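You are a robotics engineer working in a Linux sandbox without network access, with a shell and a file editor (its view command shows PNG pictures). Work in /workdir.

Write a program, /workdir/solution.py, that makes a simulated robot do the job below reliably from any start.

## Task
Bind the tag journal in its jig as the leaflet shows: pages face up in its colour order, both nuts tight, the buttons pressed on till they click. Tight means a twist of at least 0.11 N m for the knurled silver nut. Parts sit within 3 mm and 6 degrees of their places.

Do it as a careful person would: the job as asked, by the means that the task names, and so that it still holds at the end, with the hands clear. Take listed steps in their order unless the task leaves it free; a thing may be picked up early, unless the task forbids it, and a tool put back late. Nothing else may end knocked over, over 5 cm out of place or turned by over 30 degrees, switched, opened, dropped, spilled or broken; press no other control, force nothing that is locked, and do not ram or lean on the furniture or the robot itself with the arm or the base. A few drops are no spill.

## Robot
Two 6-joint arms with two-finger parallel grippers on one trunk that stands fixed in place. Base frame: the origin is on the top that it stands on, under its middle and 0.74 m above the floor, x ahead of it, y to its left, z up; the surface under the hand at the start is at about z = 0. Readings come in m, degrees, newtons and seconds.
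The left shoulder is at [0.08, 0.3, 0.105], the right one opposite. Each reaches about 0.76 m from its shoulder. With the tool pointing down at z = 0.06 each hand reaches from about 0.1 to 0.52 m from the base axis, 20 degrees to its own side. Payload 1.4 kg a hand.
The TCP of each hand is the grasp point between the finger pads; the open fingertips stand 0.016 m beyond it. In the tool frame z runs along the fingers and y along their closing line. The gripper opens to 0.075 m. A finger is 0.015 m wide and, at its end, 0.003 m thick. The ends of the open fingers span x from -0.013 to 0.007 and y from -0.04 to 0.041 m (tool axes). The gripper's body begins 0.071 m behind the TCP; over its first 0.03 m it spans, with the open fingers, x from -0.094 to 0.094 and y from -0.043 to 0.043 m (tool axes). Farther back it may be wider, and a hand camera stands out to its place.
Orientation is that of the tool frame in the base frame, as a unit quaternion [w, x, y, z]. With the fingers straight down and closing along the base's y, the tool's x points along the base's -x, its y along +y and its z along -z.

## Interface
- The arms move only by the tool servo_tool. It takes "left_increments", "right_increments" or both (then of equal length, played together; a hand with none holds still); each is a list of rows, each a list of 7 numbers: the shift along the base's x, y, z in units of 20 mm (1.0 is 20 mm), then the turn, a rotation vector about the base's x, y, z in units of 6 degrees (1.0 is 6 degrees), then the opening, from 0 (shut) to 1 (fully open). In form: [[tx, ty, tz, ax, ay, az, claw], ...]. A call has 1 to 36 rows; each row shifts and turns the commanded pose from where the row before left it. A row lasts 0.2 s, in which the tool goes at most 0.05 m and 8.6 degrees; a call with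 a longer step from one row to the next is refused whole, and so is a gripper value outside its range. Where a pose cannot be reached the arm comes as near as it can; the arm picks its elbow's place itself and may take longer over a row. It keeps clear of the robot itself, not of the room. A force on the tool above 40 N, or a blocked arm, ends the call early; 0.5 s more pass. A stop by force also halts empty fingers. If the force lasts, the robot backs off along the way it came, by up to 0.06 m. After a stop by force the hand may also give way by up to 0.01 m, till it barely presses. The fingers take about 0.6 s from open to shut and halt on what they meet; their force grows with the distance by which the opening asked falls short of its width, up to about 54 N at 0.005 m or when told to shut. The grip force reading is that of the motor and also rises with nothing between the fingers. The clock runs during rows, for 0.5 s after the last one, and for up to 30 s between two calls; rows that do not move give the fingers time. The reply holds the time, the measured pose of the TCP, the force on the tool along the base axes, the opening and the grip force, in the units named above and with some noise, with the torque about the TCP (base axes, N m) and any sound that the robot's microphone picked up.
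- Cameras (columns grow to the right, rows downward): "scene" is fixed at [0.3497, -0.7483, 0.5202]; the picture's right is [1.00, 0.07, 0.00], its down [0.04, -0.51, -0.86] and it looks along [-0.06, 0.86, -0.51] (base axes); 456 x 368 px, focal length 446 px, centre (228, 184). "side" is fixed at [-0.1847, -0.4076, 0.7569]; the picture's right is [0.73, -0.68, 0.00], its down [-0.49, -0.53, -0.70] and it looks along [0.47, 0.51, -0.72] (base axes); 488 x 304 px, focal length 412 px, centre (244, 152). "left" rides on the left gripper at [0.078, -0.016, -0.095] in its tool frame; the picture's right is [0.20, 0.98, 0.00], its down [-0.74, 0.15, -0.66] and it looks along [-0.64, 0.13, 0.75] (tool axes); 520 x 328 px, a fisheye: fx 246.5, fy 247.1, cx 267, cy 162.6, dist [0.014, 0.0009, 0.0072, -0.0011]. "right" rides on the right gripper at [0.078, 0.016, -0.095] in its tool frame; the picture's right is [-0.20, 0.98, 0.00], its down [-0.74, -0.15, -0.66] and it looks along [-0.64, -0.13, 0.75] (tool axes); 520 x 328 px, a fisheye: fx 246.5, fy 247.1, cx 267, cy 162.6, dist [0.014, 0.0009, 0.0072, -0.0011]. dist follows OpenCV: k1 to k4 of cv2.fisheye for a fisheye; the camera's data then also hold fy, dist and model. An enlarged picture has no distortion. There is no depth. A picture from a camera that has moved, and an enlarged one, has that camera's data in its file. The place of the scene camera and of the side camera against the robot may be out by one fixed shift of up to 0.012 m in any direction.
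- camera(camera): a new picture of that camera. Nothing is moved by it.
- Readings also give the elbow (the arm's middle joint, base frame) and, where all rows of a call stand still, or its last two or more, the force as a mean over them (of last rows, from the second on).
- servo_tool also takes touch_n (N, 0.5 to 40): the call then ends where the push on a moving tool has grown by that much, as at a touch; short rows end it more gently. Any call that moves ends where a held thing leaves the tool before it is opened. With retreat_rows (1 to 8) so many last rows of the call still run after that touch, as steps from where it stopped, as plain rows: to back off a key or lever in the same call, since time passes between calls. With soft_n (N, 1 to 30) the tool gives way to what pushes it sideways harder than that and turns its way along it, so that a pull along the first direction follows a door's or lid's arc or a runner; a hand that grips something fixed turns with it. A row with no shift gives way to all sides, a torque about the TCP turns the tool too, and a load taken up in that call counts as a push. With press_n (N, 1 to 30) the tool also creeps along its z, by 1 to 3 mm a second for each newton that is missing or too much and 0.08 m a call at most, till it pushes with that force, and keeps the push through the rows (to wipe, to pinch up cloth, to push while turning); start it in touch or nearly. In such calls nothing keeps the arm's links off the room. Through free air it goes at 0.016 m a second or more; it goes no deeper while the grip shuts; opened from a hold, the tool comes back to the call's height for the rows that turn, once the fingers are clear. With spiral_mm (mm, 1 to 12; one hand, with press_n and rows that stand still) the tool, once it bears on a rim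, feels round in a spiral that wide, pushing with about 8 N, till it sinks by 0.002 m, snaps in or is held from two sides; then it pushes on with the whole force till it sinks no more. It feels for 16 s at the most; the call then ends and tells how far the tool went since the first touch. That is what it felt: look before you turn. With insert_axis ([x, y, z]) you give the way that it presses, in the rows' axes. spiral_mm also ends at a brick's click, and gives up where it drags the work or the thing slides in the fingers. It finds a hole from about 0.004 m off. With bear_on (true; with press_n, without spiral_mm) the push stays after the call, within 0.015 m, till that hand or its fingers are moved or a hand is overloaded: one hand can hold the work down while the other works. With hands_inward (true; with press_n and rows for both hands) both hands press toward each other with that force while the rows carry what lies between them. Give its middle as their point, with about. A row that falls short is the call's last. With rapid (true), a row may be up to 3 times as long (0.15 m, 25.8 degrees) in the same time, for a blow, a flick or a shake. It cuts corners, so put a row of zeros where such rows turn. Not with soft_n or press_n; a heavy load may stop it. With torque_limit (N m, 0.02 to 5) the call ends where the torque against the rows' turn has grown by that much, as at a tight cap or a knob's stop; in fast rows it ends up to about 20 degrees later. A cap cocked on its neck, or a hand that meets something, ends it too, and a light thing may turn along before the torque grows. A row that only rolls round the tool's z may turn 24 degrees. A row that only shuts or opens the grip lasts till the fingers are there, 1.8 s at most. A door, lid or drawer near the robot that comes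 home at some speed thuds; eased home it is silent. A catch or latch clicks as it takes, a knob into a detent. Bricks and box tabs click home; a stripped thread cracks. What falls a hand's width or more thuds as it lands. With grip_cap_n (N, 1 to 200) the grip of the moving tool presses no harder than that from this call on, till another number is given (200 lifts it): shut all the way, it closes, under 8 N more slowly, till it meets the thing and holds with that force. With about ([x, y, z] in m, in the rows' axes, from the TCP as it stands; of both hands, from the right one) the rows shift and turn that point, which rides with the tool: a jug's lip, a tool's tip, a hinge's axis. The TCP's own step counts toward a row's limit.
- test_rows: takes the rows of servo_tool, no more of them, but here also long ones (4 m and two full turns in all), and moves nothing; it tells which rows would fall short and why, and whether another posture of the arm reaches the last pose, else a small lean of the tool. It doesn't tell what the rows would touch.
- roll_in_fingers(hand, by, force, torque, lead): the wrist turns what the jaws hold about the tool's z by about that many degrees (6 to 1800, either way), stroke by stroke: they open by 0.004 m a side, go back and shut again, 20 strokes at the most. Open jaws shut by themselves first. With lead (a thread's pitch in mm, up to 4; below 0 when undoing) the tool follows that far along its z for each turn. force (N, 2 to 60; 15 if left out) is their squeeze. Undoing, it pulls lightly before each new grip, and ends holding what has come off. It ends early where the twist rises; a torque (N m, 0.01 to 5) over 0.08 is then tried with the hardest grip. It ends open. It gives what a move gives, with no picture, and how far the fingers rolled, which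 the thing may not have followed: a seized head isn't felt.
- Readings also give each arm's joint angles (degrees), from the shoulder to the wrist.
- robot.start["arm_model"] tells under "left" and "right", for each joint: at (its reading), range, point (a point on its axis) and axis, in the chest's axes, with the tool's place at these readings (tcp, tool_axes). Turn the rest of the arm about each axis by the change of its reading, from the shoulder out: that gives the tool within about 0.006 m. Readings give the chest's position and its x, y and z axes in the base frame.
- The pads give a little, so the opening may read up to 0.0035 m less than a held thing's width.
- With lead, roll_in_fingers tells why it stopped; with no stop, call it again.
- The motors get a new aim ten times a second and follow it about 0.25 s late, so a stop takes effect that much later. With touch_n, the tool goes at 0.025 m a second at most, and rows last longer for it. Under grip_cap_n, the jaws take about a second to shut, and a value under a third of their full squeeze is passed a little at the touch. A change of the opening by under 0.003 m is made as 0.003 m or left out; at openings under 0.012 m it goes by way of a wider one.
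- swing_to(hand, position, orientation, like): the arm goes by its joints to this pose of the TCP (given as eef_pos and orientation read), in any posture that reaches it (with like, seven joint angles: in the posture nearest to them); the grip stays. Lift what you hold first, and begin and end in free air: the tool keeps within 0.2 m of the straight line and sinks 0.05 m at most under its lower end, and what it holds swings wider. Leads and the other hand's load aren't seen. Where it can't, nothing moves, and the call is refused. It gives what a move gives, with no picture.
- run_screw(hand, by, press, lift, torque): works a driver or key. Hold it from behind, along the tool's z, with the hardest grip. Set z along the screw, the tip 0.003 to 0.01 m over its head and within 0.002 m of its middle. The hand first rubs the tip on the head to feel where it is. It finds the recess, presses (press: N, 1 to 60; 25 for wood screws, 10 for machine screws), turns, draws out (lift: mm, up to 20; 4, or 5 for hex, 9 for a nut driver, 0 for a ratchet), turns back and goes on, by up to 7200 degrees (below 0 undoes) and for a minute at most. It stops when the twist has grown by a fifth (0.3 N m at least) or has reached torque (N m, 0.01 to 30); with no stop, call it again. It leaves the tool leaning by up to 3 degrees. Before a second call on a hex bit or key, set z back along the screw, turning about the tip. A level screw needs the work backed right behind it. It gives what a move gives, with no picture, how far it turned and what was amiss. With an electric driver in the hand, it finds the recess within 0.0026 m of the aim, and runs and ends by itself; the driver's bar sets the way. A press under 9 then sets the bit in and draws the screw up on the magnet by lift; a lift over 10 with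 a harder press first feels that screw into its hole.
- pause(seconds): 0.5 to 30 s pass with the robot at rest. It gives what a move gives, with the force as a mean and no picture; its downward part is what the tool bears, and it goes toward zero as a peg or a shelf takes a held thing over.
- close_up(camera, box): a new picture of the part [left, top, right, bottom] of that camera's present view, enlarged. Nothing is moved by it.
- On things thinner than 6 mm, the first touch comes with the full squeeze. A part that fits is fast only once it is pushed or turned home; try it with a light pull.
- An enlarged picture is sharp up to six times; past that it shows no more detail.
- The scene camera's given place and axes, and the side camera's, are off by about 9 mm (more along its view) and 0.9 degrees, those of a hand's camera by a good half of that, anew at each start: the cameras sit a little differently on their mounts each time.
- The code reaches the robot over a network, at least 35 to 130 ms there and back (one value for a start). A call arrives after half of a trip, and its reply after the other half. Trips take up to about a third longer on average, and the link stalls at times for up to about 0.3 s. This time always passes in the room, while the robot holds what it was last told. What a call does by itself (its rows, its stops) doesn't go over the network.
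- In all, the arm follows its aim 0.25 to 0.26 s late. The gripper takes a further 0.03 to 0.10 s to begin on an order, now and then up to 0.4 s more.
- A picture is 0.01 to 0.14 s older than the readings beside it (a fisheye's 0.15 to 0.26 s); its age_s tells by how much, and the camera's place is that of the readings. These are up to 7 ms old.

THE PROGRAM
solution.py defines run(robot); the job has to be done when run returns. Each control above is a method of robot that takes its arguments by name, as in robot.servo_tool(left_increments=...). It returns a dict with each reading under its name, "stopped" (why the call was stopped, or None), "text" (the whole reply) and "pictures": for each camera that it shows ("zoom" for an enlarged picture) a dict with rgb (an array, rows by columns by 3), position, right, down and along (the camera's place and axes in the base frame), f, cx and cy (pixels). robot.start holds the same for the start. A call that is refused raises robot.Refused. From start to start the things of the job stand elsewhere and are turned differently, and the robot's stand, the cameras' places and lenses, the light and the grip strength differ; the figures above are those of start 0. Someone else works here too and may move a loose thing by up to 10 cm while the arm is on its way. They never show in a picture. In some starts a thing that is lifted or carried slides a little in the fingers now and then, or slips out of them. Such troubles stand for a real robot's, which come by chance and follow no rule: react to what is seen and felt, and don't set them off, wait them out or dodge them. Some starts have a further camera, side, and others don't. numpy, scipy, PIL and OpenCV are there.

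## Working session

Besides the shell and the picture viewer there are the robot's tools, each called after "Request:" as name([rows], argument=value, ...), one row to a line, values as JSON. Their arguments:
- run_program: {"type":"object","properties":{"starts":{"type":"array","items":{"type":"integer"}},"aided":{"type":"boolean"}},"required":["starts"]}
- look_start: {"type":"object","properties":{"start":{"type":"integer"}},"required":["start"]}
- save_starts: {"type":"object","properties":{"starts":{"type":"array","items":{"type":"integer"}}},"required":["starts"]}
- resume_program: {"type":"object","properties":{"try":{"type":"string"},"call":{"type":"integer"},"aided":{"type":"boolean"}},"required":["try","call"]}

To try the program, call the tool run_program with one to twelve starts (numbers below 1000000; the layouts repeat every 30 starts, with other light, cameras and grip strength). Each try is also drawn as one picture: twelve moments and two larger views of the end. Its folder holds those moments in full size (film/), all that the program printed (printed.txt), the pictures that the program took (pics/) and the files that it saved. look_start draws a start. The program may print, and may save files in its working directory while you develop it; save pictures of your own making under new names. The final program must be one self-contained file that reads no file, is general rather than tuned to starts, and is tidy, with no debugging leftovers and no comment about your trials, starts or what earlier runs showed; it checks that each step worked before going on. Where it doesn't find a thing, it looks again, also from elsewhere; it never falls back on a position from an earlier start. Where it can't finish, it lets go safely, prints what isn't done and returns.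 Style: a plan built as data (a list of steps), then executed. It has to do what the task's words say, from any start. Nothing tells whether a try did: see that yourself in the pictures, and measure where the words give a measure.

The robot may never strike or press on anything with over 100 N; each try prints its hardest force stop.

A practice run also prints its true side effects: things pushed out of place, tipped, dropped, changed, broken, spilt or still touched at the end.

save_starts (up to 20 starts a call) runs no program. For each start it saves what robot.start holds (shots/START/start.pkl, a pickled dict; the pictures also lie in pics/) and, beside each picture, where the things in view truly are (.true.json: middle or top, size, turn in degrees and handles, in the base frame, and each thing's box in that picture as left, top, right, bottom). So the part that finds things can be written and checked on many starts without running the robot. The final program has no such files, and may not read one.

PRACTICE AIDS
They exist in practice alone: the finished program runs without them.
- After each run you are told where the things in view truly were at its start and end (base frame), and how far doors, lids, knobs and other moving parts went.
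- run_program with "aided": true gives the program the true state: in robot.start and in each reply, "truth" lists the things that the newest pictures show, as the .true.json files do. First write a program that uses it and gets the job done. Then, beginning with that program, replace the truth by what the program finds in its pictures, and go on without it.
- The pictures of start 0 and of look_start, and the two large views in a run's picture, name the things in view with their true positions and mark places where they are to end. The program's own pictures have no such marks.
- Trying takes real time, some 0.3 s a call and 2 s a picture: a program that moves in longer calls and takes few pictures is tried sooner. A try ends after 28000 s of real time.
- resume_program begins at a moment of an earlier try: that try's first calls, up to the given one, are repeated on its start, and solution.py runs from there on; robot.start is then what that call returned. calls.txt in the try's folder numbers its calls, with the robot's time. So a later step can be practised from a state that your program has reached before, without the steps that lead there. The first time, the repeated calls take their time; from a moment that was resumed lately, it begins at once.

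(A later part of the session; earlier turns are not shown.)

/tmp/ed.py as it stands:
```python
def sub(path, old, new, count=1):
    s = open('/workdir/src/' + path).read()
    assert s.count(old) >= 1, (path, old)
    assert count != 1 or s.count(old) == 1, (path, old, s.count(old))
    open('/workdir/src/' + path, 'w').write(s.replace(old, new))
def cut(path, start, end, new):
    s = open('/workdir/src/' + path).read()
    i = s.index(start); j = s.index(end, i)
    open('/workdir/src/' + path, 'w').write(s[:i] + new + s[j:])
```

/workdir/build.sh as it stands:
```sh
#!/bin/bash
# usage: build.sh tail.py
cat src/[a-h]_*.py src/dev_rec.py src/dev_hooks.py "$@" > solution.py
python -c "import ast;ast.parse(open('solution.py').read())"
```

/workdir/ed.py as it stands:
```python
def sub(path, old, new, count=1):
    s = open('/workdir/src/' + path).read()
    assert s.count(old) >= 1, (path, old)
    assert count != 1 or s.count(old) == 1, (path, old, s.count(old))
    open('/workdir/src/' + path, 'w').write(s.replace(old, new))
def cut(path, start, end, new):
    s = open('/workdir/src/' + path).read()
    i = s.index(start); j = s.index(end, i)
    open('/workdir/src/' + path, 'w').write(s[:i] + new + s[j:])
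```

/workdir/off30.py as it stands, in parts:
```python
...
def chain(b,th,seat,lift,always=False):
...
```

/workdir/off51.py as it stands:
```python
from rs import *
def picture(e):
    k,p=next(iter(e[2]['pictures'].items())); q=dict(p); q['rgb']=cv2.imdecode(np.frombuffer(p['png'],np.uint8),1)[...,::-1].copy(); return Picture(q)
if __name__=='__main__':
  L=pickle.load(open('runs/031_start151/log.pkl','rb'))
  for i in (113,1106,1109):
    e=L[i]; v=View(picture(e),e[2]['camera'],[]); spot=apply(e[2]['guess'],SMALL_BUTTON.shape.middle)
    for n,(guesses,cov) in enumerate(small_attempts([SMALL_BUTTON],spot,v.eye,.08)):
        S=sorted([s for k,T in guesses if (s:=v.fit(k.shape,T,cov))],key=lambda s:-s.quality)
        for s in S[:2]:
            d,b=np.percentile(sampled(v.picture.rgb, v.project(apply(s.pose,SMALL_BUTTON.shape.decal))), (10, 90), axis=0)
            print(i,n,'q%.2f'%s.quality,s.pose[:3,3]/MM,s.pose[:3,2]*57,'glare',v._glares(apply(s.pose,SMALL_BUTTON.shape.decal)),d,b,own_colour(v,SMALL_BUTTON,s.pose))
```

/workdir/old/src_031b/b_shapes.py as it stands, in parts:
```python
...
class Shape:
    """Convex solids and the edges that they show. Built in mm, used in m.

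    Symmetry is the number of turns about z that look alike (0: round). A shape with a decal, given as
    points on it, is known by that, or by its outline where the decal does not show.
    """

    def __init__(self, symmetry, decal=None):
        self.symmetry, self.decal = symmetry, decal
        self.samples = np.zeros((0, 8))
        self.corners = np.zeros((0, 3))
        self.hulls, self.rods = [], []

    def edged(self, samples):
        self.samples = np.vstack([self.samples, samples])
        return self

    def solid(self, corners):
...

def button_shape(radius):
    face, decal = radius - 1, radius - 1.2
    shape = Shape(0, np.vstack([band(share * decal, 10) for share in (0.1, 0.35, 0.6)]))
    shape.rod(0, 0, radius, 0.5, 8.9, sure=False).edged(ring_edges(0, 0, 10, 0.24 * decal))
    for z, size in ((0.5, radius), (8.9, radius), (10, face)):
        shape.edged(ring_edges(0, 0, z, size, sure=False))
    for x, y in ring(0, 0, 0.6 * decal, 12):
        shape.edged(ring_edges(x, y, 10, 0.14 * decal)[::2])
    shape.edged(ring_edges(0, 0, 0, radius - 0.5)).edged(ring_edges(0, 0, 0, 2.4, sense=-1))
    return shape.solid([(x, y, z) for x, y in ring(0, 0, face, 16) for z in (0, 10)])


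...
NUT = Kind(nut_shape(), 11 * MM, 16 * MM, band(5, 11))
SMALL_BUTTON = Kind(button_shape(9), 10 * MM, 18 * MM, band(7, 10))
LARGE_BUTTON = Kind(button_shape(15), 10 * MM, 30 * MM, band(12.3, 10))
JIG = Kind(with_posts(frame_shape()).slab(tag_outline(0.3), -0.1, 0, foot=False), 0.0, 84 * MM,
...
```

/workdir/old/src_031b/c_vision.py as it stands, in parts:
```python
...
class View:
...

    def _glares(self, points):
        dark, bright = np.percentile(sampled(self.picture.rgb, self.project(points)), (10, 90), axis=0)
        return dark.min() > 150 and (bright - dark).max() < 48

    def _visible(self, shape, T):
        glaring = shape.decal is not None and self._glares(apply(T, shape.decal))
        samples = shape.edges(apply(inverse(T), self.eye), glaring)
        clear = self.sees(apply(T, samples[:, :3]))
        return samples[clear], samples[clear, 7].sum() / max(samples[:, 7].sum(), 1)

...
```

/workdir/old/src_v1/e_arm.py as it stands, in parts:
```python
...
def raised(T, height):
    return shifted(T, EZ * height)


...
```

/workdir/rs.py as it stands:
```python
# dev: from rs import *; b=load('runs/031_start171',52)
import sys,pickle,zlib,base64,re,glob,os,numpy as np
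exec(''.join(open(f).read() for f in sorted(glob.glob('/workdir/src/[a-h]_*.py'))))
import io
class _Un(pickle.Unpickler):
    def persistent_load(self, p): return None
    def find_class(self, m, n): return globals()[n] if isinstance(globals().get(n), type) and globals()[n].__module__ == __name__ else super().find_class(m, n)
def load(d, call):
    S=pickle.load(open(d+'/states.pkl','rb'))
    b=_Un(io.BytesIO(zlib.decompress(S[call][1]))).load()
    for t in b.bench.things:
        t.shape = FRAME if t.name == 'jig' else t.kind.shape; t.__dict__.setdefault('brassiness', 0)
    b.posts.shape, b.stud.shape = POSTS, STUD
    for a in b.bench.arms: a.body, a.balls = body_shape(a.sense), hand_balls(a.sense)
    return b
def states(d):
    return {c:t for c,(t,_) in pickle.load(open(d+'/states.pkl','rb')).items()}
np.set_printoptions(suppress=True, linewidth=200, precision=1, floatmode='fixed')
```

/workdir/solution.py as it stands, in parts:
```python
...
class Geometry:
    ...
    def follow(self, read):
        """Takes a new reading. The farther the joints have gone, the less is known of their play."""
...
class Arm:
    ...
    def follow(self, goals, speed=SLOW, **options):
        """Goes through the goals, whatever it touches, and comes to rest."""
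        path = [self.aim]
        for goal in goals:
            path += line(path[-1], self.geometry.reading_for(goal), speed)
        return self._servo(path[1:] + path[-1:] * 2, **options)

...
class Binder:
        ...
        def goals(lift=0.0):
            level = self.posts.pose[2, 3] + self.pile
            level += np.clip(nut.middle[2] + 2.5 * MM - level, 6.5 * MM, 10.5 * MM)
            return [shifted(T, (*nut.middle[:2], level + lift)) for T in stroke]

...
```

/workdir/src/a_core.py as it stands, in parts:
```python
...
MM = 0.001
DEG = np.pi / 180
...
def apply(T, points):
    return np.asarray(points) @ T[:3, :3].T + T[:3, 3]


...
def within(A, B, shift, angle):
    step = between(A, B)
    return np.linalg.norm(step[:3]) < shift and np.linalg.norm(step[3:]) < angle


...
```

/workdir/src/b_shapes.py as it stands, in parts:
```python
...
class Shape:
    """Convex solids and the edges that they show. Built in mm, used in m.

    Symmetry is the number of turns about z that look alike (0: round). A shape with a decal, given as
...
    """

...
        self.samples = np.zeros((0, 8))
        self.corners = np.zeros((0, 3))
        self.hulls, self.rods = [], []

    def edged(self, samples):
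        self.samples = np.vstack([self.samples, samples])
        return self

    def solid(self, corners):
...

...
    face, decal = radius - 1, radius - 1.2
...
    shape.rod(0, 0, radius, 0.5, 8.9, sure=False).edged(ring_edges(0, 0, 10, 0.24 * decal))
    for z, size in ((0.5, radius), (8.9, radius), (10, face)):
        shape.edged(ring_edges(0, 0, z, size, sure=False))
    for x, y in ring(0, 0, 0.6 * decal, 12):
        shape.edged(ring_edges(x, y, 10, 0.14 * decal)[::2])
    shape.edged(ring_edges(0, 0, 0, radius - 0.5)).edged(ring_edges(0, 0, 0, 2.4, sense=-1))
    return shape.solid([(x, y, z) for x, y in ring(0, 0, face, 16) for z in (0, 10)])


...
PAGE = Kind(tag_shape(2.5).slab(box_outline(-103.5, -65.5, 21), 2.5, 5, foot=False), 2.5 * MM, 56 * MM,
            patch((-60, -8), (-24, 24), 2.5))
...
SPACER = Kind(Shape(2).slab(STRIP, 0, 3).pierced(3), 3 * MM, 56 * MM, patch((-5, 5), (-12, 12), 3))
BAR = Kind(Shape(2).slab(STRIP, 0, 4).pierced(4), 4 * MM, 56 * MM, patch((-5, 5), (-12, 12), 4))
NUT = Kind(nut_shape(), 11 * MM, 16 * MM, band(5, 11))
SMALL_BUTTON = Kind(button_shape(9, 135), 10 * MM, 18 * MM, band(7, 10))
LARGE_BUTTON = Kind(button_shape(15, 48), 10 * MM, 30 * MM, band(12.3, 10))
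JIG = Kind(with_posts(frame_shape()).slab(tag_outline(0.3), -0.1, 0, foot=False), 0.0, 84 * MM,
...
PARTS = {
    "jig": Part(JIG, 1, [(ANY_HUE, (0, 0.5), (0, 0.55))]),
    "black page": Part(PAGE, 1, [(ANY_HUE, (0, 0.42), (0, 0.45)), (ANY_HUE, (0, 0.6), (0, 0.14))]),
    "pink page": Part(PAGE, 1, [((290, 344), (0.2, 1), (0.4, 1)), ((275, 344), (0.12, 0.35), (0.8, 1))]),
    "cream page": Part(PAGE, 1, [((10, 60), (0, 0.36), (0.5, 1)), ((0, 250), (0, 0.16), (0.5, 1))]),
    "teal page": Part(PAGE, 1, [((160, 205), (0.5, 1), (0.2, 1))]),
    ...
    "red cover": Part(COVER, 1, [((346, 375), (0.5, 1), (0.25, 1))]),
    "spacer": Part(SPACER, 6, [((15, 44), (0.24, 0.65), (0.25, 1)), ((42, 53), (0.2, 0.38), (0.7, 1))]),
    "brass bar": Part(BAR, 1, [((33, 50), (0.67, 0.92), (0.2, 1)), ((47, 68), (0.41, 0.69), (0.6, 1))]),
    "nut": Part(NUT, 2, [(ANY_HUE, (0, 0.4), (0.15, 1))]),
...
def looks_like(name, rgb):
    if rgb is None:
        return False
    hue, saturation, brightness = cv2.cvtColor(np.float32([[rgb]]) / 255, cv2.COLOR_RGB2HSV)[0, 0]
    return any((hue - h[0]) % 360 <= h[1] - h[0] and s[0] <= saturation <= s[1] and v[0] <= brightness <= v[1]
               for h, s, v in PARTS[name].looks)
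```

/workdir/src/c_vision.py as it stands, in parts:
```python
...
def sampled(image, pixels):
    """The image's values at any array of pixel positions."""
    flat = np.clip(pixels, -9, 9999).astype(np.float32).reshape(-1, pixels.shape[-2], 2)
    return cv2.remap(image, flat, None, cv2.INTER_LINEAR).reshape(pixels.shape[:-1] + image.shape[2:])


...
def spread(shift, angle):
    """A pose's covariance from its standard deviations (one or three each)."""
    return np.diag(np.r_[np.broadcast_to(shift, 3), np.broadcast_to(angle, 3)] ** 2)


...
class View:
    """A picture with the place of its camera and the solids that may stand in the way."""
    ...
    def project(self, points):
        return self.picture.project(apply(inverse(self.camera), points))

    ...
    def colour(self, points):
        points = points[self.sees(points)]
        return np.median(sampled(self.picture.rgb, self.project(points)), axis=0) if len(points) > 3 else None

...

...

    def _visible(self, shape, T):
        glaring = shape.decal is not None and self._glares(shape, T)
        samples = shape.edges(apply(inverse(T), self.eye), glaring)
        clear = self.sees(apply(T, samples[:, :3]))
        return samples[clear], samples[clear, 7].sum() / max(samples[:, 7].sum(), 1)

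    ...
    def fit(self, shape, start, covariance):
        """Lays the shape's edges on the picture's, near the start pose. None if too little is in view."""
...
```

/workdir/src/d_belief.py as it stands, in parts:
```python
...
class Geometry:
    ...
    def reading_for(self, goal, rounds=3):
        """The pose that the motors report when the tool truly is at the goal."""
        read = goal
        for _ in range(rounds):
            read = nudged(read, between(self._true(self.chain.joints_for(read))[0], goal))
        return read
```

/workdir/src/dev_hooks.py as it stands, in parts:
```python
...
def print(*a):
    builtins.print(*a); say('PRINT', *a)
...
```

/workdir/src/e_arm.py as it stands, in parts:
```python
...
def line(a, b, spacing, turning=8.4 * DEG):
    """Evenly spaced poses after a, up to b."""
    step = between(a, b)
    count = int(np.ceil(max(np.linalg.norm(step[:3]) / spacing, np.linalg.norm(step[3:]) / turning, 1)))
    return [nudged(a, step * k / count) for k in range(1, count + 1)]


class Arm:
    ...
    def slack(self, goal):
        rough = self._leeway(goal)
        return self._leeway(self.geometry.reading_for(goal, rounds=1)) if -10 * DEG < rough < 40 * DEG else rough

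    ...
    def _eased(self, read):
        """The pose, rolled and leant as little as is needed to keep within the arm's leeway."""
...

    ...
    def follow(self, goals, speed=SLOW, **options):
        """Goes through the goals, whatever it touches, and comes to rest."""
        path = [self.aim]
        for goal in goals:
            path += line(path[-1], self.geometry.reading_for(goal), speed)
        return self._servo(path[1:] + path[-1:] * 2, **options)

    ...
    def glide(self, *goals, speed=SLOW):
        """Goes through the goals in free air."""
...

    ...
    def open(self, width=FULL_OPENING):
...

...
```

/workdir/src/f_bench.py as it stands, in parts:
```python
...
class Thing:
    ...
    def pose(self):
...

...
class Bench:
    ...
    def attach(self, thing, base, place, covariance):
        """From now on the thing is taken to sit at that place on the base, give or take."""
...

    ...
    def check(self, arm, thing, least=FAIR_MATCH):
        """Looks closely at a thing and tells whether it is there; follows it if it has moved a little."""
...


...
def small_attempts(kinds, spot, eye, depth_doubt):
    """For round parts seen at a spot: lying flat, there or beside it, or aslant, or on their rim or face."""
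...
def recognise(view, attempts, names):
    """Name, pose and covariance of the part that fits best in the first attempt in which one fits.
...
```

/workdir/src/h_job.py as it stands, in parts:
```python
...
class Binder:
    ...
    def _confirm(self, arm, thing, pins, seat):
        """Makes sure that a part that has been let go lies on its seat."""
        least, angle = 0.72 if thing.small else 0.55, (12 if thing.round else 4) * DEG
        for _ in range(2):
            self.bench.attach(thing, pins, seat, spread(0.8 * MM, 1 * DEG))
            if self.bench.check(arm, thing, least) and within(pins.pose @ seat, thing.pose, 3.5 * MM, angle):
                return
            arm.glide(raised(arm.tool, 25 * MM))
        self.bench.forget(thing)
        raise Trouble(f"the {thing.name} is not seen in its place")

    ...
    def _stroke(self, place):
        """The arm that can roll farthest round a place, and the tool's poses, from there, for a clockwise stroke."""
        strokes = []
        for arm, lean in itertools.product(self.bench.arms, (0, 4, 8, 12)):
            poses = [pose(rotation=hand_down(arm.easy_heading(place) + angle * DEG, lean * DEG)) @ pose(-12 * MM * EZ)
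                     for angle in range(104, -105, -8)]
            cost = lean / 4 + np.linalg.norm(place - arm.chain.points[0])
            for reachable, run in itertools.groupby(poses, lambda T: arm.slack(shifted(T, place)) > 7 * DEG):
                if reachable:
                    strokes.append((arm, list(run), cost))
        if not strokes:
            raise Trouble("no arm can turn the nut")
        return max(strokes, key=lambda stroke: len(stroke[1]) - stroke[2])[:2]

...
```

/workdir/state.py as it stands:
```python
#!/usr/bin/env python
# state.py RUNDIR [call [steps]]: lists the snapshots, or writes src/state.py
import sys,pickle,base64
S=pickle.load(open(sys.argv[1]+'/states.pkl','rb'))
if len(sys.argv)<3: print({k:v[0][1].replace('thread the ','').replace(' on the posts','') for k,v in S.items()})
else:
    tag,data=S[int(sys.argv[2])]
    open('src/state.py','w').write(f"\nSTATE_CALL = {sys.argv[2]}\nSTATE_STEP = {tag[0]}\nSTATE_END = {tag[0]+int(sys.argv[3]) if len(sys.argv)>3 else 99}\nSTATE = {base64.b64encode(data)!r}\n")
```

```bash
cd /workdir && python - <<'E'
from ed import *
if 'least_contrast' not in open('src/b_shapes.py').read():
    sub('b_shapes.py','''    points on it, is known by that, or by its outline where the decal does not show.
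    """

    def __init__(self, symmetry, decal=None):
        self.symmetry, self.decal = symmetry, decal
''','''    points on it, is known by that, or by its outline where glare leaves the decal too little contrast.
    """

    def __init__(self, symmetry, decal=None, least_contrast=0):
        self.symmetry, self.decal, self.least_contrast = symmetry, decal, least_contrast
''')
    sub('b_shapes.py','def button_shape(radius):','def button_shape(radius, least_contrast):')
    sub('b_shapes.py','for share in (0.1, 0.35, 0.6)]))','for share in (0.1, 0.35, 0.6)]), least_contrast)')
    sub('b_shapes.py','button_shape(9)','button_shape(9, 135)')
    sub('b_shapes.py','button_shape(15)','button_shape(15, 48)')
    sub('c_vision.py','''    def _glares(self, points):
        dark, bright = np.percentile(sampled(self.picture.rgb, self.project(points)), (10, 90), axis=0)
        return dark.min() > 150 and (bright - dark).max() < 48
''','''    def _glares(self, shape, T):
        dark, bright = np.percentile(sampled(self.picture.rgb, self.project(apply(T, shape.decal))), (10, 90), axis=0)
        return dark.min() > 115 and bright.min() > 165 and (bright - dark).max() < shape.least_contrast
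''')
    sub('c_vision.py','self._glares(apply(T, shape.decal))','self._glares(shape, T)')
E
grep -n "least_contrast" src/*.py | cut -c1-150; cat > off54.py <<'E'
from off51 import *
L=pickle.load(open('runs/031_start151/log.pkl','rb'))
for i,k in ((19,PAGE),(20,PAGE),(61,PAGE),(76,PAGE),(62,SPACER),(84,SPACER),(85,SPACER),(124,SPACER),(93,BAR)):
    e=L[i]; v=View(picture(e),e[2]['camera'],[]); s=v.fit(k.shape,e[2]['guess'],spread(np.array([3,3,7])*MM,2*DEG)); c=v.colour(apply(s.pose,k.face))
    print(i,'q%.2f sh%.2f'%(s.quality,s.share),s.pose[:3,3]/MM,c,cv2.cvtColor(np.float32([[c]])/255,cv2.COLOR_RGB2HSV)[0,0]*(1,100,100),[n for n in PARTS if PARTS[n].kind is k and looks_like(n,c)])
for i in (113,1106,1109):
    e=L[i]; v=View(picture(e),e[2]['camera'],[]); spot=apply(e[2]['guess'],SMALL_BUTTON.shape.middle)
    r=recognise(v,small_attempts([SMALL_BUTTON,NUT],spot,v.eye,.03),['teal button','nut']); print(i,r and (r[0],r[1][:3,3]/MM))
E
python off54.py; cat off43.py | head -40
```

```text
src/b_shapes.py:39:    def __init__(self, symmetry, decal=None, least_contrast=0):
src/b_shapes.py:40:        self.symmetry, self.decal, self.least_contrast = symmetry, decal, least_contrast
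src/b_shapes.py:151:def button_shape(radius, least_contrast):
src/b_shapes.py:153:    shape = Shape(0, np.vstack([band(share * decal, 10) for share in (0.1, 0.35, 0.6)]), least_contrast)
src/c_vision.py:83:        return dark.min() > 115 and bright.min() > 165 and (bright - dark).max() < shape.least_contrast
19 q0.80 sh1.00 [339.2  16.7   7.3] [239.0 220.0  25.0] [54.7 89.5 93.7] ['yellow page']
20 q0.60 sh1.00 [431.2 167.5  10.7] [ 98.0  40.0 147.0] [272.5  72.8  57.6] ['purple page']
61 q0.88 sh1.00 [333.7   2.3  17.3] [255.0 254.0  27.0] [ 59.7  89.4 100.0] ['yellow page']
76 q0.71 sh1.00 [438.7 147.7  16.8] [182.0  88.0 252.0] [274.4  65.1  98.8] ['purple page']
62 q0.98 sh1.00 [ 234.1 -241.9   17.2] [255.0 255.0 200.0] [ 60.0  21.6 100.0] []
84 q1.00 sh1.00 [ 232.4 -244.3   16.5] [255.0 255.0 195.0] [ 60.0  23.5 100.0] []
85 q0.97 sh1.00 [ 232.9 -301.9   14.4] [255.0 255.0 225.0] [ 60.0  11.8 100.0] []
124 q1.00 sh1.00 [ 233.5 -187.8   17.8] [255.0 248.0 187.0] [ 53.8  26.7 100.0] []
93 q1.00 sh1.00 [ 230.1 -379.9   16.8] [254.0 227.0  74.0] [51.0 70.9 99.6] []
113 ('teal button', array([ 501.7, -470.6,    7.4]))
1106 ('teal button', array([ 501.7, -475.3,    7.4]))
1109 ('teal button', array([ 501.5, -474.9,    8.3]))
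# colour dataset of flat parts from identify zooms
from lib import *
out=[]
KEY={'spacer':SPACER,'brass':BAR,'red front':COVER,' tag':PAGE}
for d in sorted(glob.glob('runs/02[78]_*'))+sys.argv[1:]:
    if not os.path.exists(d+'/log.pkl'): continue
    L=load(d); truth={}
    for e in L[:140]:
        for t in e[2].get('truth',[]) or []: truth.setdefault((t['name'],tuple(np.round(np.array(t['centre'])[:2]/.03))),t)
    n=0
    for i,e in enumerate(L[:140]):
        if 'guess' not in e[2] or max([x['q'] for x in e[2].get('notes',[])]+[0])<.85: continue
        T=e[2]['guess']; v=None
        for t in truth.values():
            for k,kind in KEY.items():
                if k in t['name'] and 'back' not in t['name'] and np.linalg.norm(apply(T,kind.shape.middle)[:2]-np.array(t['centre'])[:2])<.024:
                    v=View(Picture(pic(e)),e[2]['camera'],[]); s=v.fit(kind.shape,T,spread(np.array([3,3,7])*MM,3*DEG))
                    if s and s.quality>.7:
                        c=v.colour(apply(s.pose,kind.face)); out.append((d,i,t['name'],c,s.quality,s.share)); n+=1
                    break
            if v: break
pickle.dump(out,open('colours2.pkl','wb'))
import collections
G=collections.defaultdict(list)
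for d,i,name,c,q,sh in out: G[name].append((d[5:],i,cv2.cvtColor(np.float32([[c]])/255,cv2.COLOR_RGB2HSV)[0,0],c,q))
for name,l in G.items():
    H=np.array([x[2] for x in l]); 
    if 'red' in name: H[:,0]=(H[:,0]+180)%360+180
    print(name,len(l),'h',H[:,0].min().round(),H[:,0].max().round(),'s',H[:,1].min().round(2),H[:,1].max().round(2),'v',H[:,2].min().round(2),H[:,2].max().round(2))
    mine=[n for n in PARTS if n.split()[0] in name][0]
    for x in l:
        if not looks_like(mine,x[3]): print('     miss',x[0],x[1],np.round(x[2],2).tolist(),x[3])
```

```bash
cd /workdir && python - <<'E'
from ed import *
if '(50, 62)' not in open('src/b_shapes.py').read():
    sub('b_shapes.py','''((42, 53), (0.2, 0.38), (0.7, 1))]),''','''((42, 53), (0.2, 0.38), (0.7, 1)),
                               ((50, 62), (0.1, 0.3), (0.97, 1))]),''')
    sub('b_shapes.py','((47, 68), (0.41, 0.69), (0.6, 1))','((47, 68), (0.41, 0.8), (0.6, 1))')
E
./tr.py 031:166 | cut -c1-250; grep -n "STEP thread the purple" runs/031_start166/trace.txt; grep -n "force" runs/031_start166/trace.txt | cut -c1-260
```

```text
== 031_start166 calls [882] cpu 135 survey [68] idNone 23 miss 0 rests 1 obsFalse 10 heard ['snap stops s', 'snap stops s']
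    FALSE? [27] identify yellow page [307.0 0.9 9.6] [0.85, 0.85] T[30,-1,9] y-90 t0
    FALSE? [28] identify cream page [397.5 3.8 11.1] [0.95, 0.95] T[30,-2,12] y-90 t0
    FALSE? [29] identify spacer [203.0 -19.7 12.0] [1.0, 1.0, 1.0] T[30,-1,5] y-90 t0
    [417] thread the purple page on the posts: the purple page is not seen in its place
558:[382] STEP thread the purple page on the posts
601:[415]    servo l 9 tool [ 333.7 -141.5   40.2] lag [0.0 0.0 0.0] F [ 1  0 -2] Mz 0.06 op 66.3 0.1 left hand out of reach, approached as far as the arm can: row 2 (row 2: the arm can't take stops so far: 1, the hardest at 40 N stopped in row 3 (left hand): 
603:[417]    servo l 9 tool [ 331.7 -141.9   37.8] lag [0.0 0.0 0.0] F [ 4 -5 -1] Mz 0.04 op 66.3 0.0 left hand out of reach, approached as far as the arm can: row 3 (row 3: the arm can't take stops so far: 2, the hardest at 40 N stopped in row 4 (left hand): 
```

```bash
cd /workdir && ./tr.py 031:166 382..440 -w 200 | cut -c1-210; python - <<'E'
import pickle
L=pickle.load(open('runs/031_start166/log.pkl','rb'))
for i in (411,413,415,417):
    print(i,[l[:420] for l in L[i][2]['text'].split('\n') if not l.startswith(('right','chest','truth','left_o','left_el','left_fi'))])
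E
```

```text
[382] obs r spacer True q98 sh0.70 chi1 [0.5 -0.8 0.2 -0.1 0.3 -0.3] at [339.1 -160.2 37.2] T[9,-7,-1] y-90 t0
[382] SEATED spacer [0.4 -0.6 0.0 -0.0 0.3 -0.3]
[382] STATE 382 (11, 'thread the spacer on the posts')
[382] STEP thread the purple page on the posts
[383] servo r 28 tool [270.1 -458.8 126.3] lag [0.0 1.3 1.3] F [3 -2 1] Mz 0.0 op 66.7 0.0
[383] WAY purple page [418.7 103.3 19.6] [-0.0 0.1 57.0] left cost 81 z [0.5 -24.2 -51.6] x [-0.0 0.9] op 74 
[384] servo l 23 tool [416.5 161.8 87.6] lag [-1.1 0.2 2.4] F [0 0 2] Mz 0.02 op 74.9 0.3
[385] servo l 3 tool [416.4 161.8 87.5] lag [-0.6 0.1 1.1] F [0 0 2] Mz -0.03 op 74.9 0.1
[387] obs l purple page True q93 sh1.00 chi1 [-0.1 0.7 0.6 -0.3 -0.1 0.1] at [415.7 158.2 17.0] L T[16,-10,0] y-90 t0
[388] servo l 10 tool [415.4 163.6 44.4] lag [-0.2 0.4 0.4] F [0 0 2] Mz 0.01 op 74.9 0.1
[389] obs l purple page True q100 sh1.00 chi2 [-1.1 0.7 0.2 -0.0 -0.1 -0.0] at [415.9 158.1 17.0] L T[16,-10,0] y-90 t0
[390] servo l 9 tool [415.2 162.8 32.6] lag [-0.5 -0.1 0.4] F [0 0 2] Mz 0.02 op 74.9 0.1
[391] obs l purple page True q100 sh1.00 chi2 [-0.6 -0.2 0.1 0.0 0.0 -0.1] at [415.9 158.0 17.1] L T[16,-9,0] y-90 t0
[392] servo l 5 tool [415.6 163.4 30.6] lag [-0.1 0.6 0.4] F [-1 0 2] Mz 0.06 op 74.9 0.0
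[393] servo l 5 25 tool [416.1 162.7 30.2] lag [0.4 -0.4 -0.1] F [2 0 2] Mz 0.04 op 55.4 21.0
[394] servo l 7 tool [416.5 161.8 56.0] lag [0.5 -1.0 -2.3] F [1 0 -3] Mz -0.06 op 55.4 21.1
[395] obs l purple page True q96 sh0.92 chi0 [0.3 0.0 0.2 -0.1 0.0 -0.1] at [1.3 -0.1 13.7] T[16,-9,-1] y-90 t0
[396] servo l 30 tool [361.2 -222.7 103.5] lag [0.2 -1.1 1.9] F [-1 1 -1] Mz 0.01 op 55.4 21.6
[397] obs l purple page True q92 sh0.92 chi0 [0.0 0.0 0.0 0.2 -0.1 0.1] at [1.3 -0.1 13.7] T[4,-5,3] y-91 t16
[397] obs l jig True q94 sh0.48 chi4 [3.4 -0.9 -0.6 0.1 -0.4 -0.0] at [337.9 -158.8 12.7] L 
[397] obs l posts True q88 sh0.52 chi6 [0.8 -2.2 -0.0 -0.0 0.1 0.1] at [338.6 -159.1 12.7] 
[398] servo l 15 tool [337.3 -155.5 80.0] lag [-1.1 0.5 -2.2] F [1 -3 0] Mz 0.01 op 55.4 21.4
[399] obs l purple page True q91 sh0.49 chi1 [0.1 -0.3 -0.1 -0.2 0.1 -0.1] at [1.4 0.2 10.9] T[8,-7,-2] y-90 t0
[399] obs l jig True q91 sh0.56 chi5 [-0.5 0.9 -0.3 0.2 0.3 0.1] at [338.1 -158.6 12.7] L 
[399] obs l posts True q93 sh0.47 chi1 [-0.0 0.5 0.1 -0.0 0.0 0.0] at [338.6 -158.8 12.7] 
[400] servo l 6 tool [336.8 -153.2 74.6] lag [-1.3 2.4 -3.0] F [0 0 -1] Mz 0.04 op 55.4 21.1
[401] obs l purple page True q94 sh0.68 chi0 [0.0 -0.1 -0.1 -0.1 -0.0 0.0] at [1.3 0.3 10.3] T[8,-8,-1] y-90 t0
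[401] obs l jig True q95 sh0.55 chi4 [0.3 -0.1 0.9 -0.1 0.1 0.0] at [338.1 -158.6 12.7] L 
[401] obs l posts True q95 sh0.29 chi0 [-0.0 0.1 0.1 -0.0 0.0 0.0] at [338.6 -158.8 12.7] 
[402] servo l 4 tool [339.0 -156.9 77.3] lag [0.7 -1.2 2.0] F [-6 9 -3] Mz 0.03 op 55.4 21.4
[403] obs l purple page True q93 sh0.56 chi0 [0.0 -0.1 -0.1 -0.0 -0.0 -0.0] at [1.2 0.3 10.3] T[8,-8,0] y-90 t1
[403] obs l jig True q92 sh0.57 chi6 [0.3 0.2 -0.7 0.1 0.1 0.0] at [338.1 -158.6 12.7] L 
[403] obs l posts True q84 sh0.45 chi1 [0.1 -0.1 -0.4 -0.0 0.0 0.0] at [338.6 -158.7 12.7] 
[404] servo l 5 tool [339.1 -155.9 76.2] lag [1.3 -0.3 1.9] F [-5 7 -3] Mz 0.0 op 55.4 20.8
[405] servo l 5 tool [338.3 -155.5 73.3] lag [0.9 -0.1 1.2] F [-1 1 0] Mz 0.03 op 55.4 22.0
[406] servo l 5 tool [338.1 -155.4 69.9] lag [0.8 -0.0 0.3] F [-1 1 -1] Mz 0.03 op 55.4 21.0
[407] servo l 5 tool [337.0 -154.7 66.0] lag [-0.4 0.6 -1.1] F [6 -9 2] Mz -0.01 op 55.4 21.3
[407] SINKS purple page True from [0.7 -1.6 5.4] to [-1.2 0.9 -6.4]
[408] servo l 3 tool [337.2 -154.4 62.7] lag [-0.9 1.4 5.6] F [3 -5 10] Mz 0.05 op 55.4 21.0
[409] servo l 4 tool [338.9 -155.7 70.3] lag [0.7 0.1 2.9] F [-7 8 -3] Mz 0.03 op 55.4 21.0
[410] servo l 3 tool [337.5 -154.5 55.4] lag [-0.7 1.1 -1.9] F [6 -9 4] Mz 0.04 op 55.4 21.3
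[411] servo l 3 tool [338.0 -154.6 56.3] lag [-0.2 1.0 -2.6] F [-1 0 -2] Mz 0.03 op 55.4 20.9
[412] servo l 3 tool [338.4 -154.8 56.6] lag [0.2 0.8 -2.3] F [2 -3 0] Mz 0.04 op 66.3 0.1
[413] servo l 6 tool [338.4 -155.7 81.6] lag [-0.1 -0.9 0.1] F [-5 7 -2] Mz -0.01 op 66.3 0.2
[414] obs l purple page True q77/77/83 sh0.92 chi19/5/2 [3.0 -2.4 4.5 -1.7 -0.1 -0.1] at [341.5 -161.0 44.4] T[6,-6,-5] y-90 t0
[415] servo l 9 tool [333.7 -141.5 40.2] lag [0.0 0.0 0.0] F [1 0 -2] Mz 0.06 op 66.3 0.1 left hand out of reach, approached as far as the arm can: row 2 (row 2: the arm can't take stops so far: 1, th
[416] obs l purple page False q42/57/63 sh0.91 chi17/21/8 [0.1 1.0 11.5 -3.8 0.3 -0.4] at [338.6 -158.8 40.2] T[8,-8,0] y-90 t0
[417] servo l 9 tool [331.7 -141.9 37.8] lag [0.0 0.0 0.0] F [4 -5 -1] Mz 0.04 op 66.3 0.0 left hand out of reach, approached as far as the arm can: row 3 (row 3: the arm can't take stops so far: 2, t
[417] TROUBLE in _confirm the purple page is not seen in its place
[417] PRINT thread the purple page on the posts: the purple page is not seen in its place
[418] servo l 14 tool [365.8 -193.4 123.9] lag [2.0 -1.8 5.9] F [-6 8 -3] Mz 0.01 op 66.3 0.0 stops so far: 2, the hardest at 40 N
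[419] servo l 3 tool [365.9 -193.4 124.0] lag [2.1 -1.8 6.0] F [-5 7 -3] Mz 0.0 op 66.3 0.0 stops so far: 2, the hardest at 40 N
[420] servo l 7 tool [362.2 -192.4 118.2] lag [-1.6 -1.0 -0.4] F [-5 7 -3] Mz -0.05 op 66.3 0.1 stops so far: 2, the hardest at 40 N
[421] servo r 7 tool [271.9 -457.0 126.5] lag [0.5 1.1 0.1] F [1 -1 1] Mz 0.01 op 66.7 0.0 stops so far: 2, the hardest at 40 N
[422] servo l 7 tool [360.8 -190.5 112.6] lag [-1.4 1.6 -6.0] F [3 -4 1] Mz 0.01 op 66.3 0.0 stops so far: 2, the hardest at 40 N
[423] servo l 3 tool [360.8 -190.5 112.7] lag [-1.4 1.6 -5.9] F [5 -7 2] Mz -0.02 op 66.3 0.0 stops so far: 2, the hardest at 40 N
[424] servo l 7 tool [362.3 -192.8 120.2] lag [0.0 -0.4 2.1] F [-1 2 -2] Mz -0.04 op 66.3 0.1 stops so far: 2, the hardest at 40 N
[425] servo l 3 tool [361.8 -192.1 118.2] lag [-0.4 0.5 -1.2] F [2 -3 1] Mz -0.02 op 74.9 0.1 stops so far: 2, the hardest at 40 N
[427] obs l purple page True q91 sh0.79 chi0 [-0.0 -0.1 -0.1 -0.0 0.0 0.0] at [338.8 -160.5 40.1] T[9,-7,0] y-92 t0
[427] identify purple page [338.3 -158.6 50.7] [0.91, 0.91, 0.77] T[9,-7,0] y-92 t0
[427] STATE 427 (12, 'thread the purple page on the posts')
[427] STEP thread the spacer on the posts
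[429] servo l 42 tool [272.5 459.4 125.2] lag [2.3 -0.4 0.1] F [1 0 0] Mz -0.06 op 74.9 0.0 stops so far: 2, the hardest at 40 N
[429] WAY spacer [226.7 -294.8 18.6] [-0.0 0.1 57.0] right cost 5 z [0.0 -0.1 -57.0] x [0.0 -1.0] op 74 
[430] servo r 14 tool [226.0 -294.0 87.7] lag [-0.6 -0.2 2.1] F [0 0 2] Mz 0.06 op 66.7 0.0 stops so far: 2, the hardest at 40 N
[431] servo r 3 tool [225.4 -294.3 86.5] lag [-1.0 -0.4 -0.1] F [0 0 0] Mz -0.04 op 73.3 0.0 stops so far: 2, the hardest at 40 N
[433] obs r spacer True q100 sh1.00 chi1 [0.0 -0.1 0.1 0.3 0.1 -0.0] at [226.8 -294.8 17.1] L T[6,-5,0] y-90 t0
[434] servo r 10 tool [227.6 -293.8 42.0] lag [0.7 0.0 0.4] F [0 0 2] Mz -0.03 op 73.3 0.0 stops so far: 2, the hardest at 40 N
[435] obs r spacer True q100 sh1.00 chi2 [0.1 -0.3 0.0 0.3 0.1 -0.0] at [226.9 -294.9 17.0] L T[6,-5,0] y-90 t0
[436] servo r 7 tool [226.3 -293.7 33.0] lag [-0.5 0.4 0.5] F [0 0 2] Mz -0.01 op 73.3 0.0 stops so far: 2, the hardest at 40 N
[437] obs r spacer True q100 sh1.00 chi3 [0.1 0.4 0.2 0.3 0.0 0.1] at [226.8 -294.8 17.1] L T[6,-5,0] y-90 t0
[438] servo r 5 tool [226.7 -294.2 29.8] lag [-0.2 -0.3 -0.8] F [0 1 1] Mz -0.04 op 73.3 0.1 stops so far: 2, the hardest at 40 N
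[439] servo r 5 25 tool [226.2 -294.0 29.3] lag [-0.6 0.1 -0.9] F [1 1 1] Mz 0.01 op 55.4 22.7 stops so far: 2, the hardest at 40 N
[440] servo r 7 tool [227.2 -292.7 57.0] lag [1.0 1.3 -0.4] F [1 -1 -2] Mz 0.04 op 55.4 23.0 stops so far: 2, the hardest at 40 N
411 ['time_s: 659.6', 'left_eef_pos: [0.3392, -0.1804, 0.0737]', 'left_force: [-0.7, 0.2, -2.7]', 'left_mean force: [-0.65, 0.15, -2.13]', 'left_moment: [0.03, 0.03, 0.03]', 'left_joint angles: [57.6, 53.1, 0.0, 41.1, 58.5, 75.6, -28.2]', "left joints allow a turn about the tool's z of: [90.0, -150.0]"]
413 ['time_s: 662.9', 'left_eef_pos: [0.3394, -0.1807, 0.0988]', 'left_force: [-5.0, 8.5, -2.0]', 'left_mean force: [-4.82, 7.26, -1.76]', 'left_moment: [-0.08, -0.01, -0.01]', 'left_joint angles: [57.7, 56.7, 0.0, 28.4, 67.6, 75.5, -28.7]', "left joints allow a turn about the tool's z of: [90.0, -10.0]"]
415 ['time_s: 666.5', 'left_eef_pos: [0.3343, -0.1666, 0.053]', 'left_force: [0.8, -0.5, -2.5]', 'left_moment: [0.07, 0.0, 0.06]', 'left_joint angles: [57.7, 63.3, 0.0, 24.5, 73.0, 76.8, -28.1]', "left hand out of reach, approached as far as the arm can: row 2 (row 2: the arm can't take that pose from this posture; short by 0.005 m and 0.0 degrees)", "left joints allow a turn about the tool's z of: [90.0, -150.0]", 'stops so far: 1, the hardest at 40 N', 'stopped in row 3 (left hand): the force on the tool passed its limit at 40 N (the readings are from after the stop); the commanded pose is now the measured one']
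417 ['time_s: 668.3', 'left_eef_pos: [0.3337, -0.1674, 0.049]', 'left_force: [3.5, -4.6, -0.8]', 'left_moment: [0.09, 0.07, 0.04]', 'left_joint angles: [57.7, 64.1, 0.0, 23.9, 73.2, 76.8, -28.1]', "left hand out of reach, approached as far as the arm can: row 3 (row 3: the arm can't take that pose from this posture; short by 0.006 m and 0.0 degrees)", "left joints allow a turn about the tool's z of: [90.0, -10.0]", 'stops so far: 2, the hardest at 40 N', 'stopped in row 4 (left hand): the force on the tool passed its limit at 40 N (the readings are from after the stop); the commanded pose is now the measured one']
```

```bash
cd /workdir && grep -c "out of reach" runs/02[4-9]*/trace.txt runs/03*/trace.txt | grep -v ":0"; grep -h "out of reach" runs/02[9]*/trace.txt runs/03*/trace.txt | cut -c1-230 | head -20; python - <<'E'
from ed import *
if 'reachable' not in open('src/e_arm.py').read():
    sub('e_arm.py','''        """Goes through the goals, whatever it touches, and comes to rest."""
        path = [self.aim]
        for goal in goals:
            path += line(path[-1], self.geometry.reading_for(goal), speed)
''','''        """Goes through the goals, whatever it touches, and comes to rest. It leans to those that are too far."""
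        path = [self.aim]
        for read in map(self.geometry.reading_for, goals):
            reachable = self.chain.slack(read) > -1 * DEG
            path += line(path[-1], read if reachable else self._eased(read), speed)
''')
    sub('h_job.py','''        for _ in range(2):
            self.bench.attach(thing, pins, seat, spread(0.8 * MM, 1 * DEG))
            if self.bench.check(arm, thing, least) and within(pins.pose @ seat, thing.pose, 3.5 * MM, angle):
                return
            arm.glide(raised(arm.tool, 25 * MM))
''','''        for again in (False, True):
            if again:
                arm.glide(raised(arm.tool, 25 * MM))
            self.bench.attach(thing, pins, seat, spread(0.8 * MM, 1 * DEG))
            if self.bench.check(arm, thing, least) and within(pins.pose @ seat, thing.pose, 3.5 * MM, angle):
                return
''')
E
cat src/d_belief.py | sed -n 60,130p
```

```text
runs/024_start2/trace.txt:15
runs/025_start0/trace.txt:2
runs/027_start46/trace.txt:2
runs/027_start53/trace.txt:2
runs/030_start134/trace.txt:3
runs/030_start138/trace.txt:3
runs/031_start166/trace.txt:2
[65]    servo l 34 tool [341.9  92.7  98.5] lag [0.0 0.0 0.0] F [-2  1 -1] Mz 0.01 op 55.5 21.3 left hand out of reach, approached as far as the arm can: row 30 (row 30: joint 6 at its e
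[67]    servo l 7 tool [342.3  91.2  98.0] lag [0.0 0.0 0.0] F [-3  2 -2] Mz -0.02 op 55.5 21.4 left hand out of reach, approached as far as the arm can: row 3 (row 3: joint 6 at its end
[69]    servo l 7 tool [344.7  88.4  99.1] lag [0.0 0.0 0.0] F [-3  2 -2] Mz -0.02 op 55.5 21.4 left hand out of reach, approached as far as the arm can: row 5 (row 5: joint 6 at its end
[66]    servo l 32 tool [350.8  89.6  98.9] lag [0.0 0.0 0.0] F [1 1 1] Mz -0.05 op 55.6 21.8 left hand out of reach, approached as far as the arm can: row 28 (row 28: joint 6 at its e
[68]    servo l 7 tool [351.9  88.5  98.1] lag [0.0 0.0 0.0] F [-4  2 -2] Mz 0.01 op 55.6 22.2 left hand out of reach, approached as far as the arm can: row 3 (row 3: joint 6 at its end
[70]    servo l 7 tool [352.0  87.3  98.9] lag [0.0 0.0 0.0] F [-3  2 -3] Mz -0.03 op 55.6 21.9 left hand out of reach, approached as far as the arm can: row 3 (row 3: joint 6 at its end
[415]    servo l 9 tool [ 333.7 -141.5   40.2] lag [0.0 0.0 0.0] F [ 1  0 -2] Mz 0.06 op 66.3 0.1 left hand out of reach, approached as far as the arm can: row 2 (row 2: the arm can't take stops so far: 1, the hardest at 40 N stop
[417]    servo l 9 tool [ 331.7 -141.9   37.8] lag [0.0 0.0 0.0] F [ 4 -5 -1] Mz 0.04 op 66.3 0.0 left hand out of reach, approached as far as the arm can: row 3 (row 3: the arm can't take stops so far: 2, the hardest at 40 N stop
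    return [(owner, matrix @ slope) for owner, slope in slopes]


class Geometry:
    """Where an arm's tool and camera truly are, given the pose that its motors report."""

    OFFSET, PLAY, SAG, FOOT, MOUNT = (slice(6 * i, 6 * i + 6) for i in range(5))
    PLAY_SIZE = np.array([0.05, 0.07, 0.08, 0.12, 0.12, 0.12]) * DEG

    def __init__(self, chain, belief, read, camera):
        self.chain, self.belief = chain, belief
        self.offset, self.play = np.zeros(6), np.zeros(6)
        self.sag = np.array([0, 0.04, 0.1, 0.45, 0.3, 0]) * DEG
        self.foot = pose(chain.points[0])
        self.drawn_mount = self.mount = inverse(read) @ camera
        self.read, self.joints = read, chain.joints_for(read)
        lens = rotated(self.mount[:3, :3])
        belief.renew(self, block_diag(
            np.diag(np.array([0.7, 0.7, 1, 1.6, 1.8, 1.8]) * DEG) ** 2,
            np.diag(self.PLAY_SIZE) ** 2,
            np.diag(np.array([0, 0.1, 0.2, 0.4, 0.4, 0]) * DEG) ** 2,
            spread(4 * MM, 0.7 * DEG),
            lens @ spread(np.array([3.5, 3.5, 7]) * MM, 0.4 * DEG) @ lens.T))

    def correct(self, step):
        self.offset += step[self.OFFSET]
        self.play += step[self.PLAY]
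        self.sag += step[self.SAG]
        self.foot = nudged(self.foot, step[self.FOOT])
        self.mount = nudged(self.mount, step[self.MOUNT])

    def follow(self, read):
        """Takes a new reading. The farther the joints have gone, the less is known of their play."""
        joints = self.chain.joints_for(read)
        kept = np.ones(30)
        kept[self.PLAY] = np.exp(-np.linalg.norm(joints - self.joints) / (25 * DEG))
        self.play *= kept[self.PLAY]
        self.belief.renew(self, np.diag((1 - kept ** 2) * np.tile(self.PLAY_SIZE, 5) ** 2), kept)
        self.read, self.joints = read, joints

    def _true(self, joints):
        loads = self.chain.forward(joints)[2]
        T, slopes, _ = self.chain.forward(joints + self.offset + self.play + self.sag * loads)
        T = self.foot @ shifted(T, -self.chain.points[0])
        return T, np.hstack([slopes, slopes, slopes * loads, carried(T[:3, 3] - self.foot[:3, 3]), np.zeros((6, 6))])

    @property
    def tool(self):
        return self._true(self.joints)[0]

    @property
    def camera(self):
        return self.tool @ self.mount

    def slopes(self, place):
        """Of the pose of something that the tool carries at this place."""
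        tool, matrix = self._true(self.joints)
        return [(self, carried(place - tool[:3, 3]) @ matrix)]

    def camera_slopes(self, place):
        """Of the pose of something that is fixed to the camera at this place."""
        tool, matrix = self.tool, np.zeros((6, 30))
        matrix[:, self.MOUNT] = carried(place - (tool @ self.mount)[:3, 3]) @ rotated(tool[:3, :3])
        return self.slopes(place) + [(self, matrix)]

    def reading_for(self, goal, rounds=3):
        """The pose that the motors report when the tool truly is at the goal."""
        read = goal
        for _ in range(rounds):
            read = nudged(read, between(self._true(self.chain.joints_for(read))[0], goal))
        return read
```

```bash
cd /workdir
./state.py runs/031_start171 52 2 && ./build.sh src/state.py && python -c "import ast;ast.parse(open('solution.py').read())"
```

```text
(no output)
```

Request:
resume_program(try="031_start171", call=52, aided=true)

```text
start 171: the program ran to its end; ended at 271 s after 90 calls; force stops 0; side effects: none; picture: runs/032_start171/film.png
truly, at the start (base frame, m): black tag page middle [0.193, 0.345, 0.02], turned -90.0 degrees; brown spacer strip middle [0.183, 0.23, 0.019], turned -90.0 degrees; pink tag page middle [0.288, -0.145, 0.02], turned -90.0 degrees; brown spacer strip middle [0.183, 0.174, 0.019], turned -90.0 degrees; cream tag page middle [0.383, 0.195, 0.02], turned -90.0 degrees; brown spacer strip middle [0.183, 0.118, 0.019], turned -90.0 degrees; teal tag page middle [0.288, 0.345, 0.02], turned -90.0 degrees; brown spacer strip middle [0.183, 0.062, 0.019], turned -90.0 degrees; yellow tag page middle [0.288, 0.195, 0.02], turned -90.0 degrees; brown spacer strip middle [0.183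, 0.006, 0.019], turned -90.0 degrees; purple tag page middle [0.383, 0.345, 0.02], turned -90.0 degrees; brown spacer strip middle [0.183, -0.05, 0.019], turned -90.0 degrees; red front cover middle [0.383, -0.145, 0.022], turned -90.0 degrees; brass binding bar middle [0.183, -0.13, 0.019], turned -90.0 degrees; knurled silver nut middle [0.215, -0.255, 0.015], turned -127.0 degrees; knurled silver nut middle [0.137, -0.082, 0.015], turned 138.0 degrees
truly, at the end (base frame, m): black tag page middle [0.299, 0.031, 0.016], turned -90.0 degrees; brown spacer strip middle [0.298, 0.084, 0.017], turned -90.0 degrees; pink tag page middle [0.288, -0.145, 0.02], turned -90.0 degrees; brown spacer strip middle [0.183, 0.174, 0.019], turned -90.0 degrees; cream tag page middle [0.383, 0.195, 0.02], turned -90.0 degrees; brown spacer strip middle [0.183, 0.118, 0.019], turned -90.0 degrees; teal tag page middle [0.288, 0.345, 0.02], turned -90.0 degrees; brown spacer strip middle [0.183, 0.062, 0.019], turned -90.0 degrees; yellow tag page middle [0.288, 0.195, 0.02], turned -90.0 degrees; brown spacer strip middle [0.183, 0.006, 0.019], turned -90.0 degrees; purple tag page middle [0.383, 0.345, 0.02], turned -90.0 degrees; brown spacer strip middle [0.183, -0.05, 0.019], turned -90.0 degrees; red front cover middle [0.383, -0.145, 0.022], turned -90.0 degrees; brass binding bar middle [0.183, -0.13, 0.019], turned -90.0 degrees; knurled silver nut middle [0.215, -0.255, 0.015], turned -127.0 degrees; knurled silver nut middle [0.137, -0.082, 0.015], turned 138.0 degrees
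undone []
```

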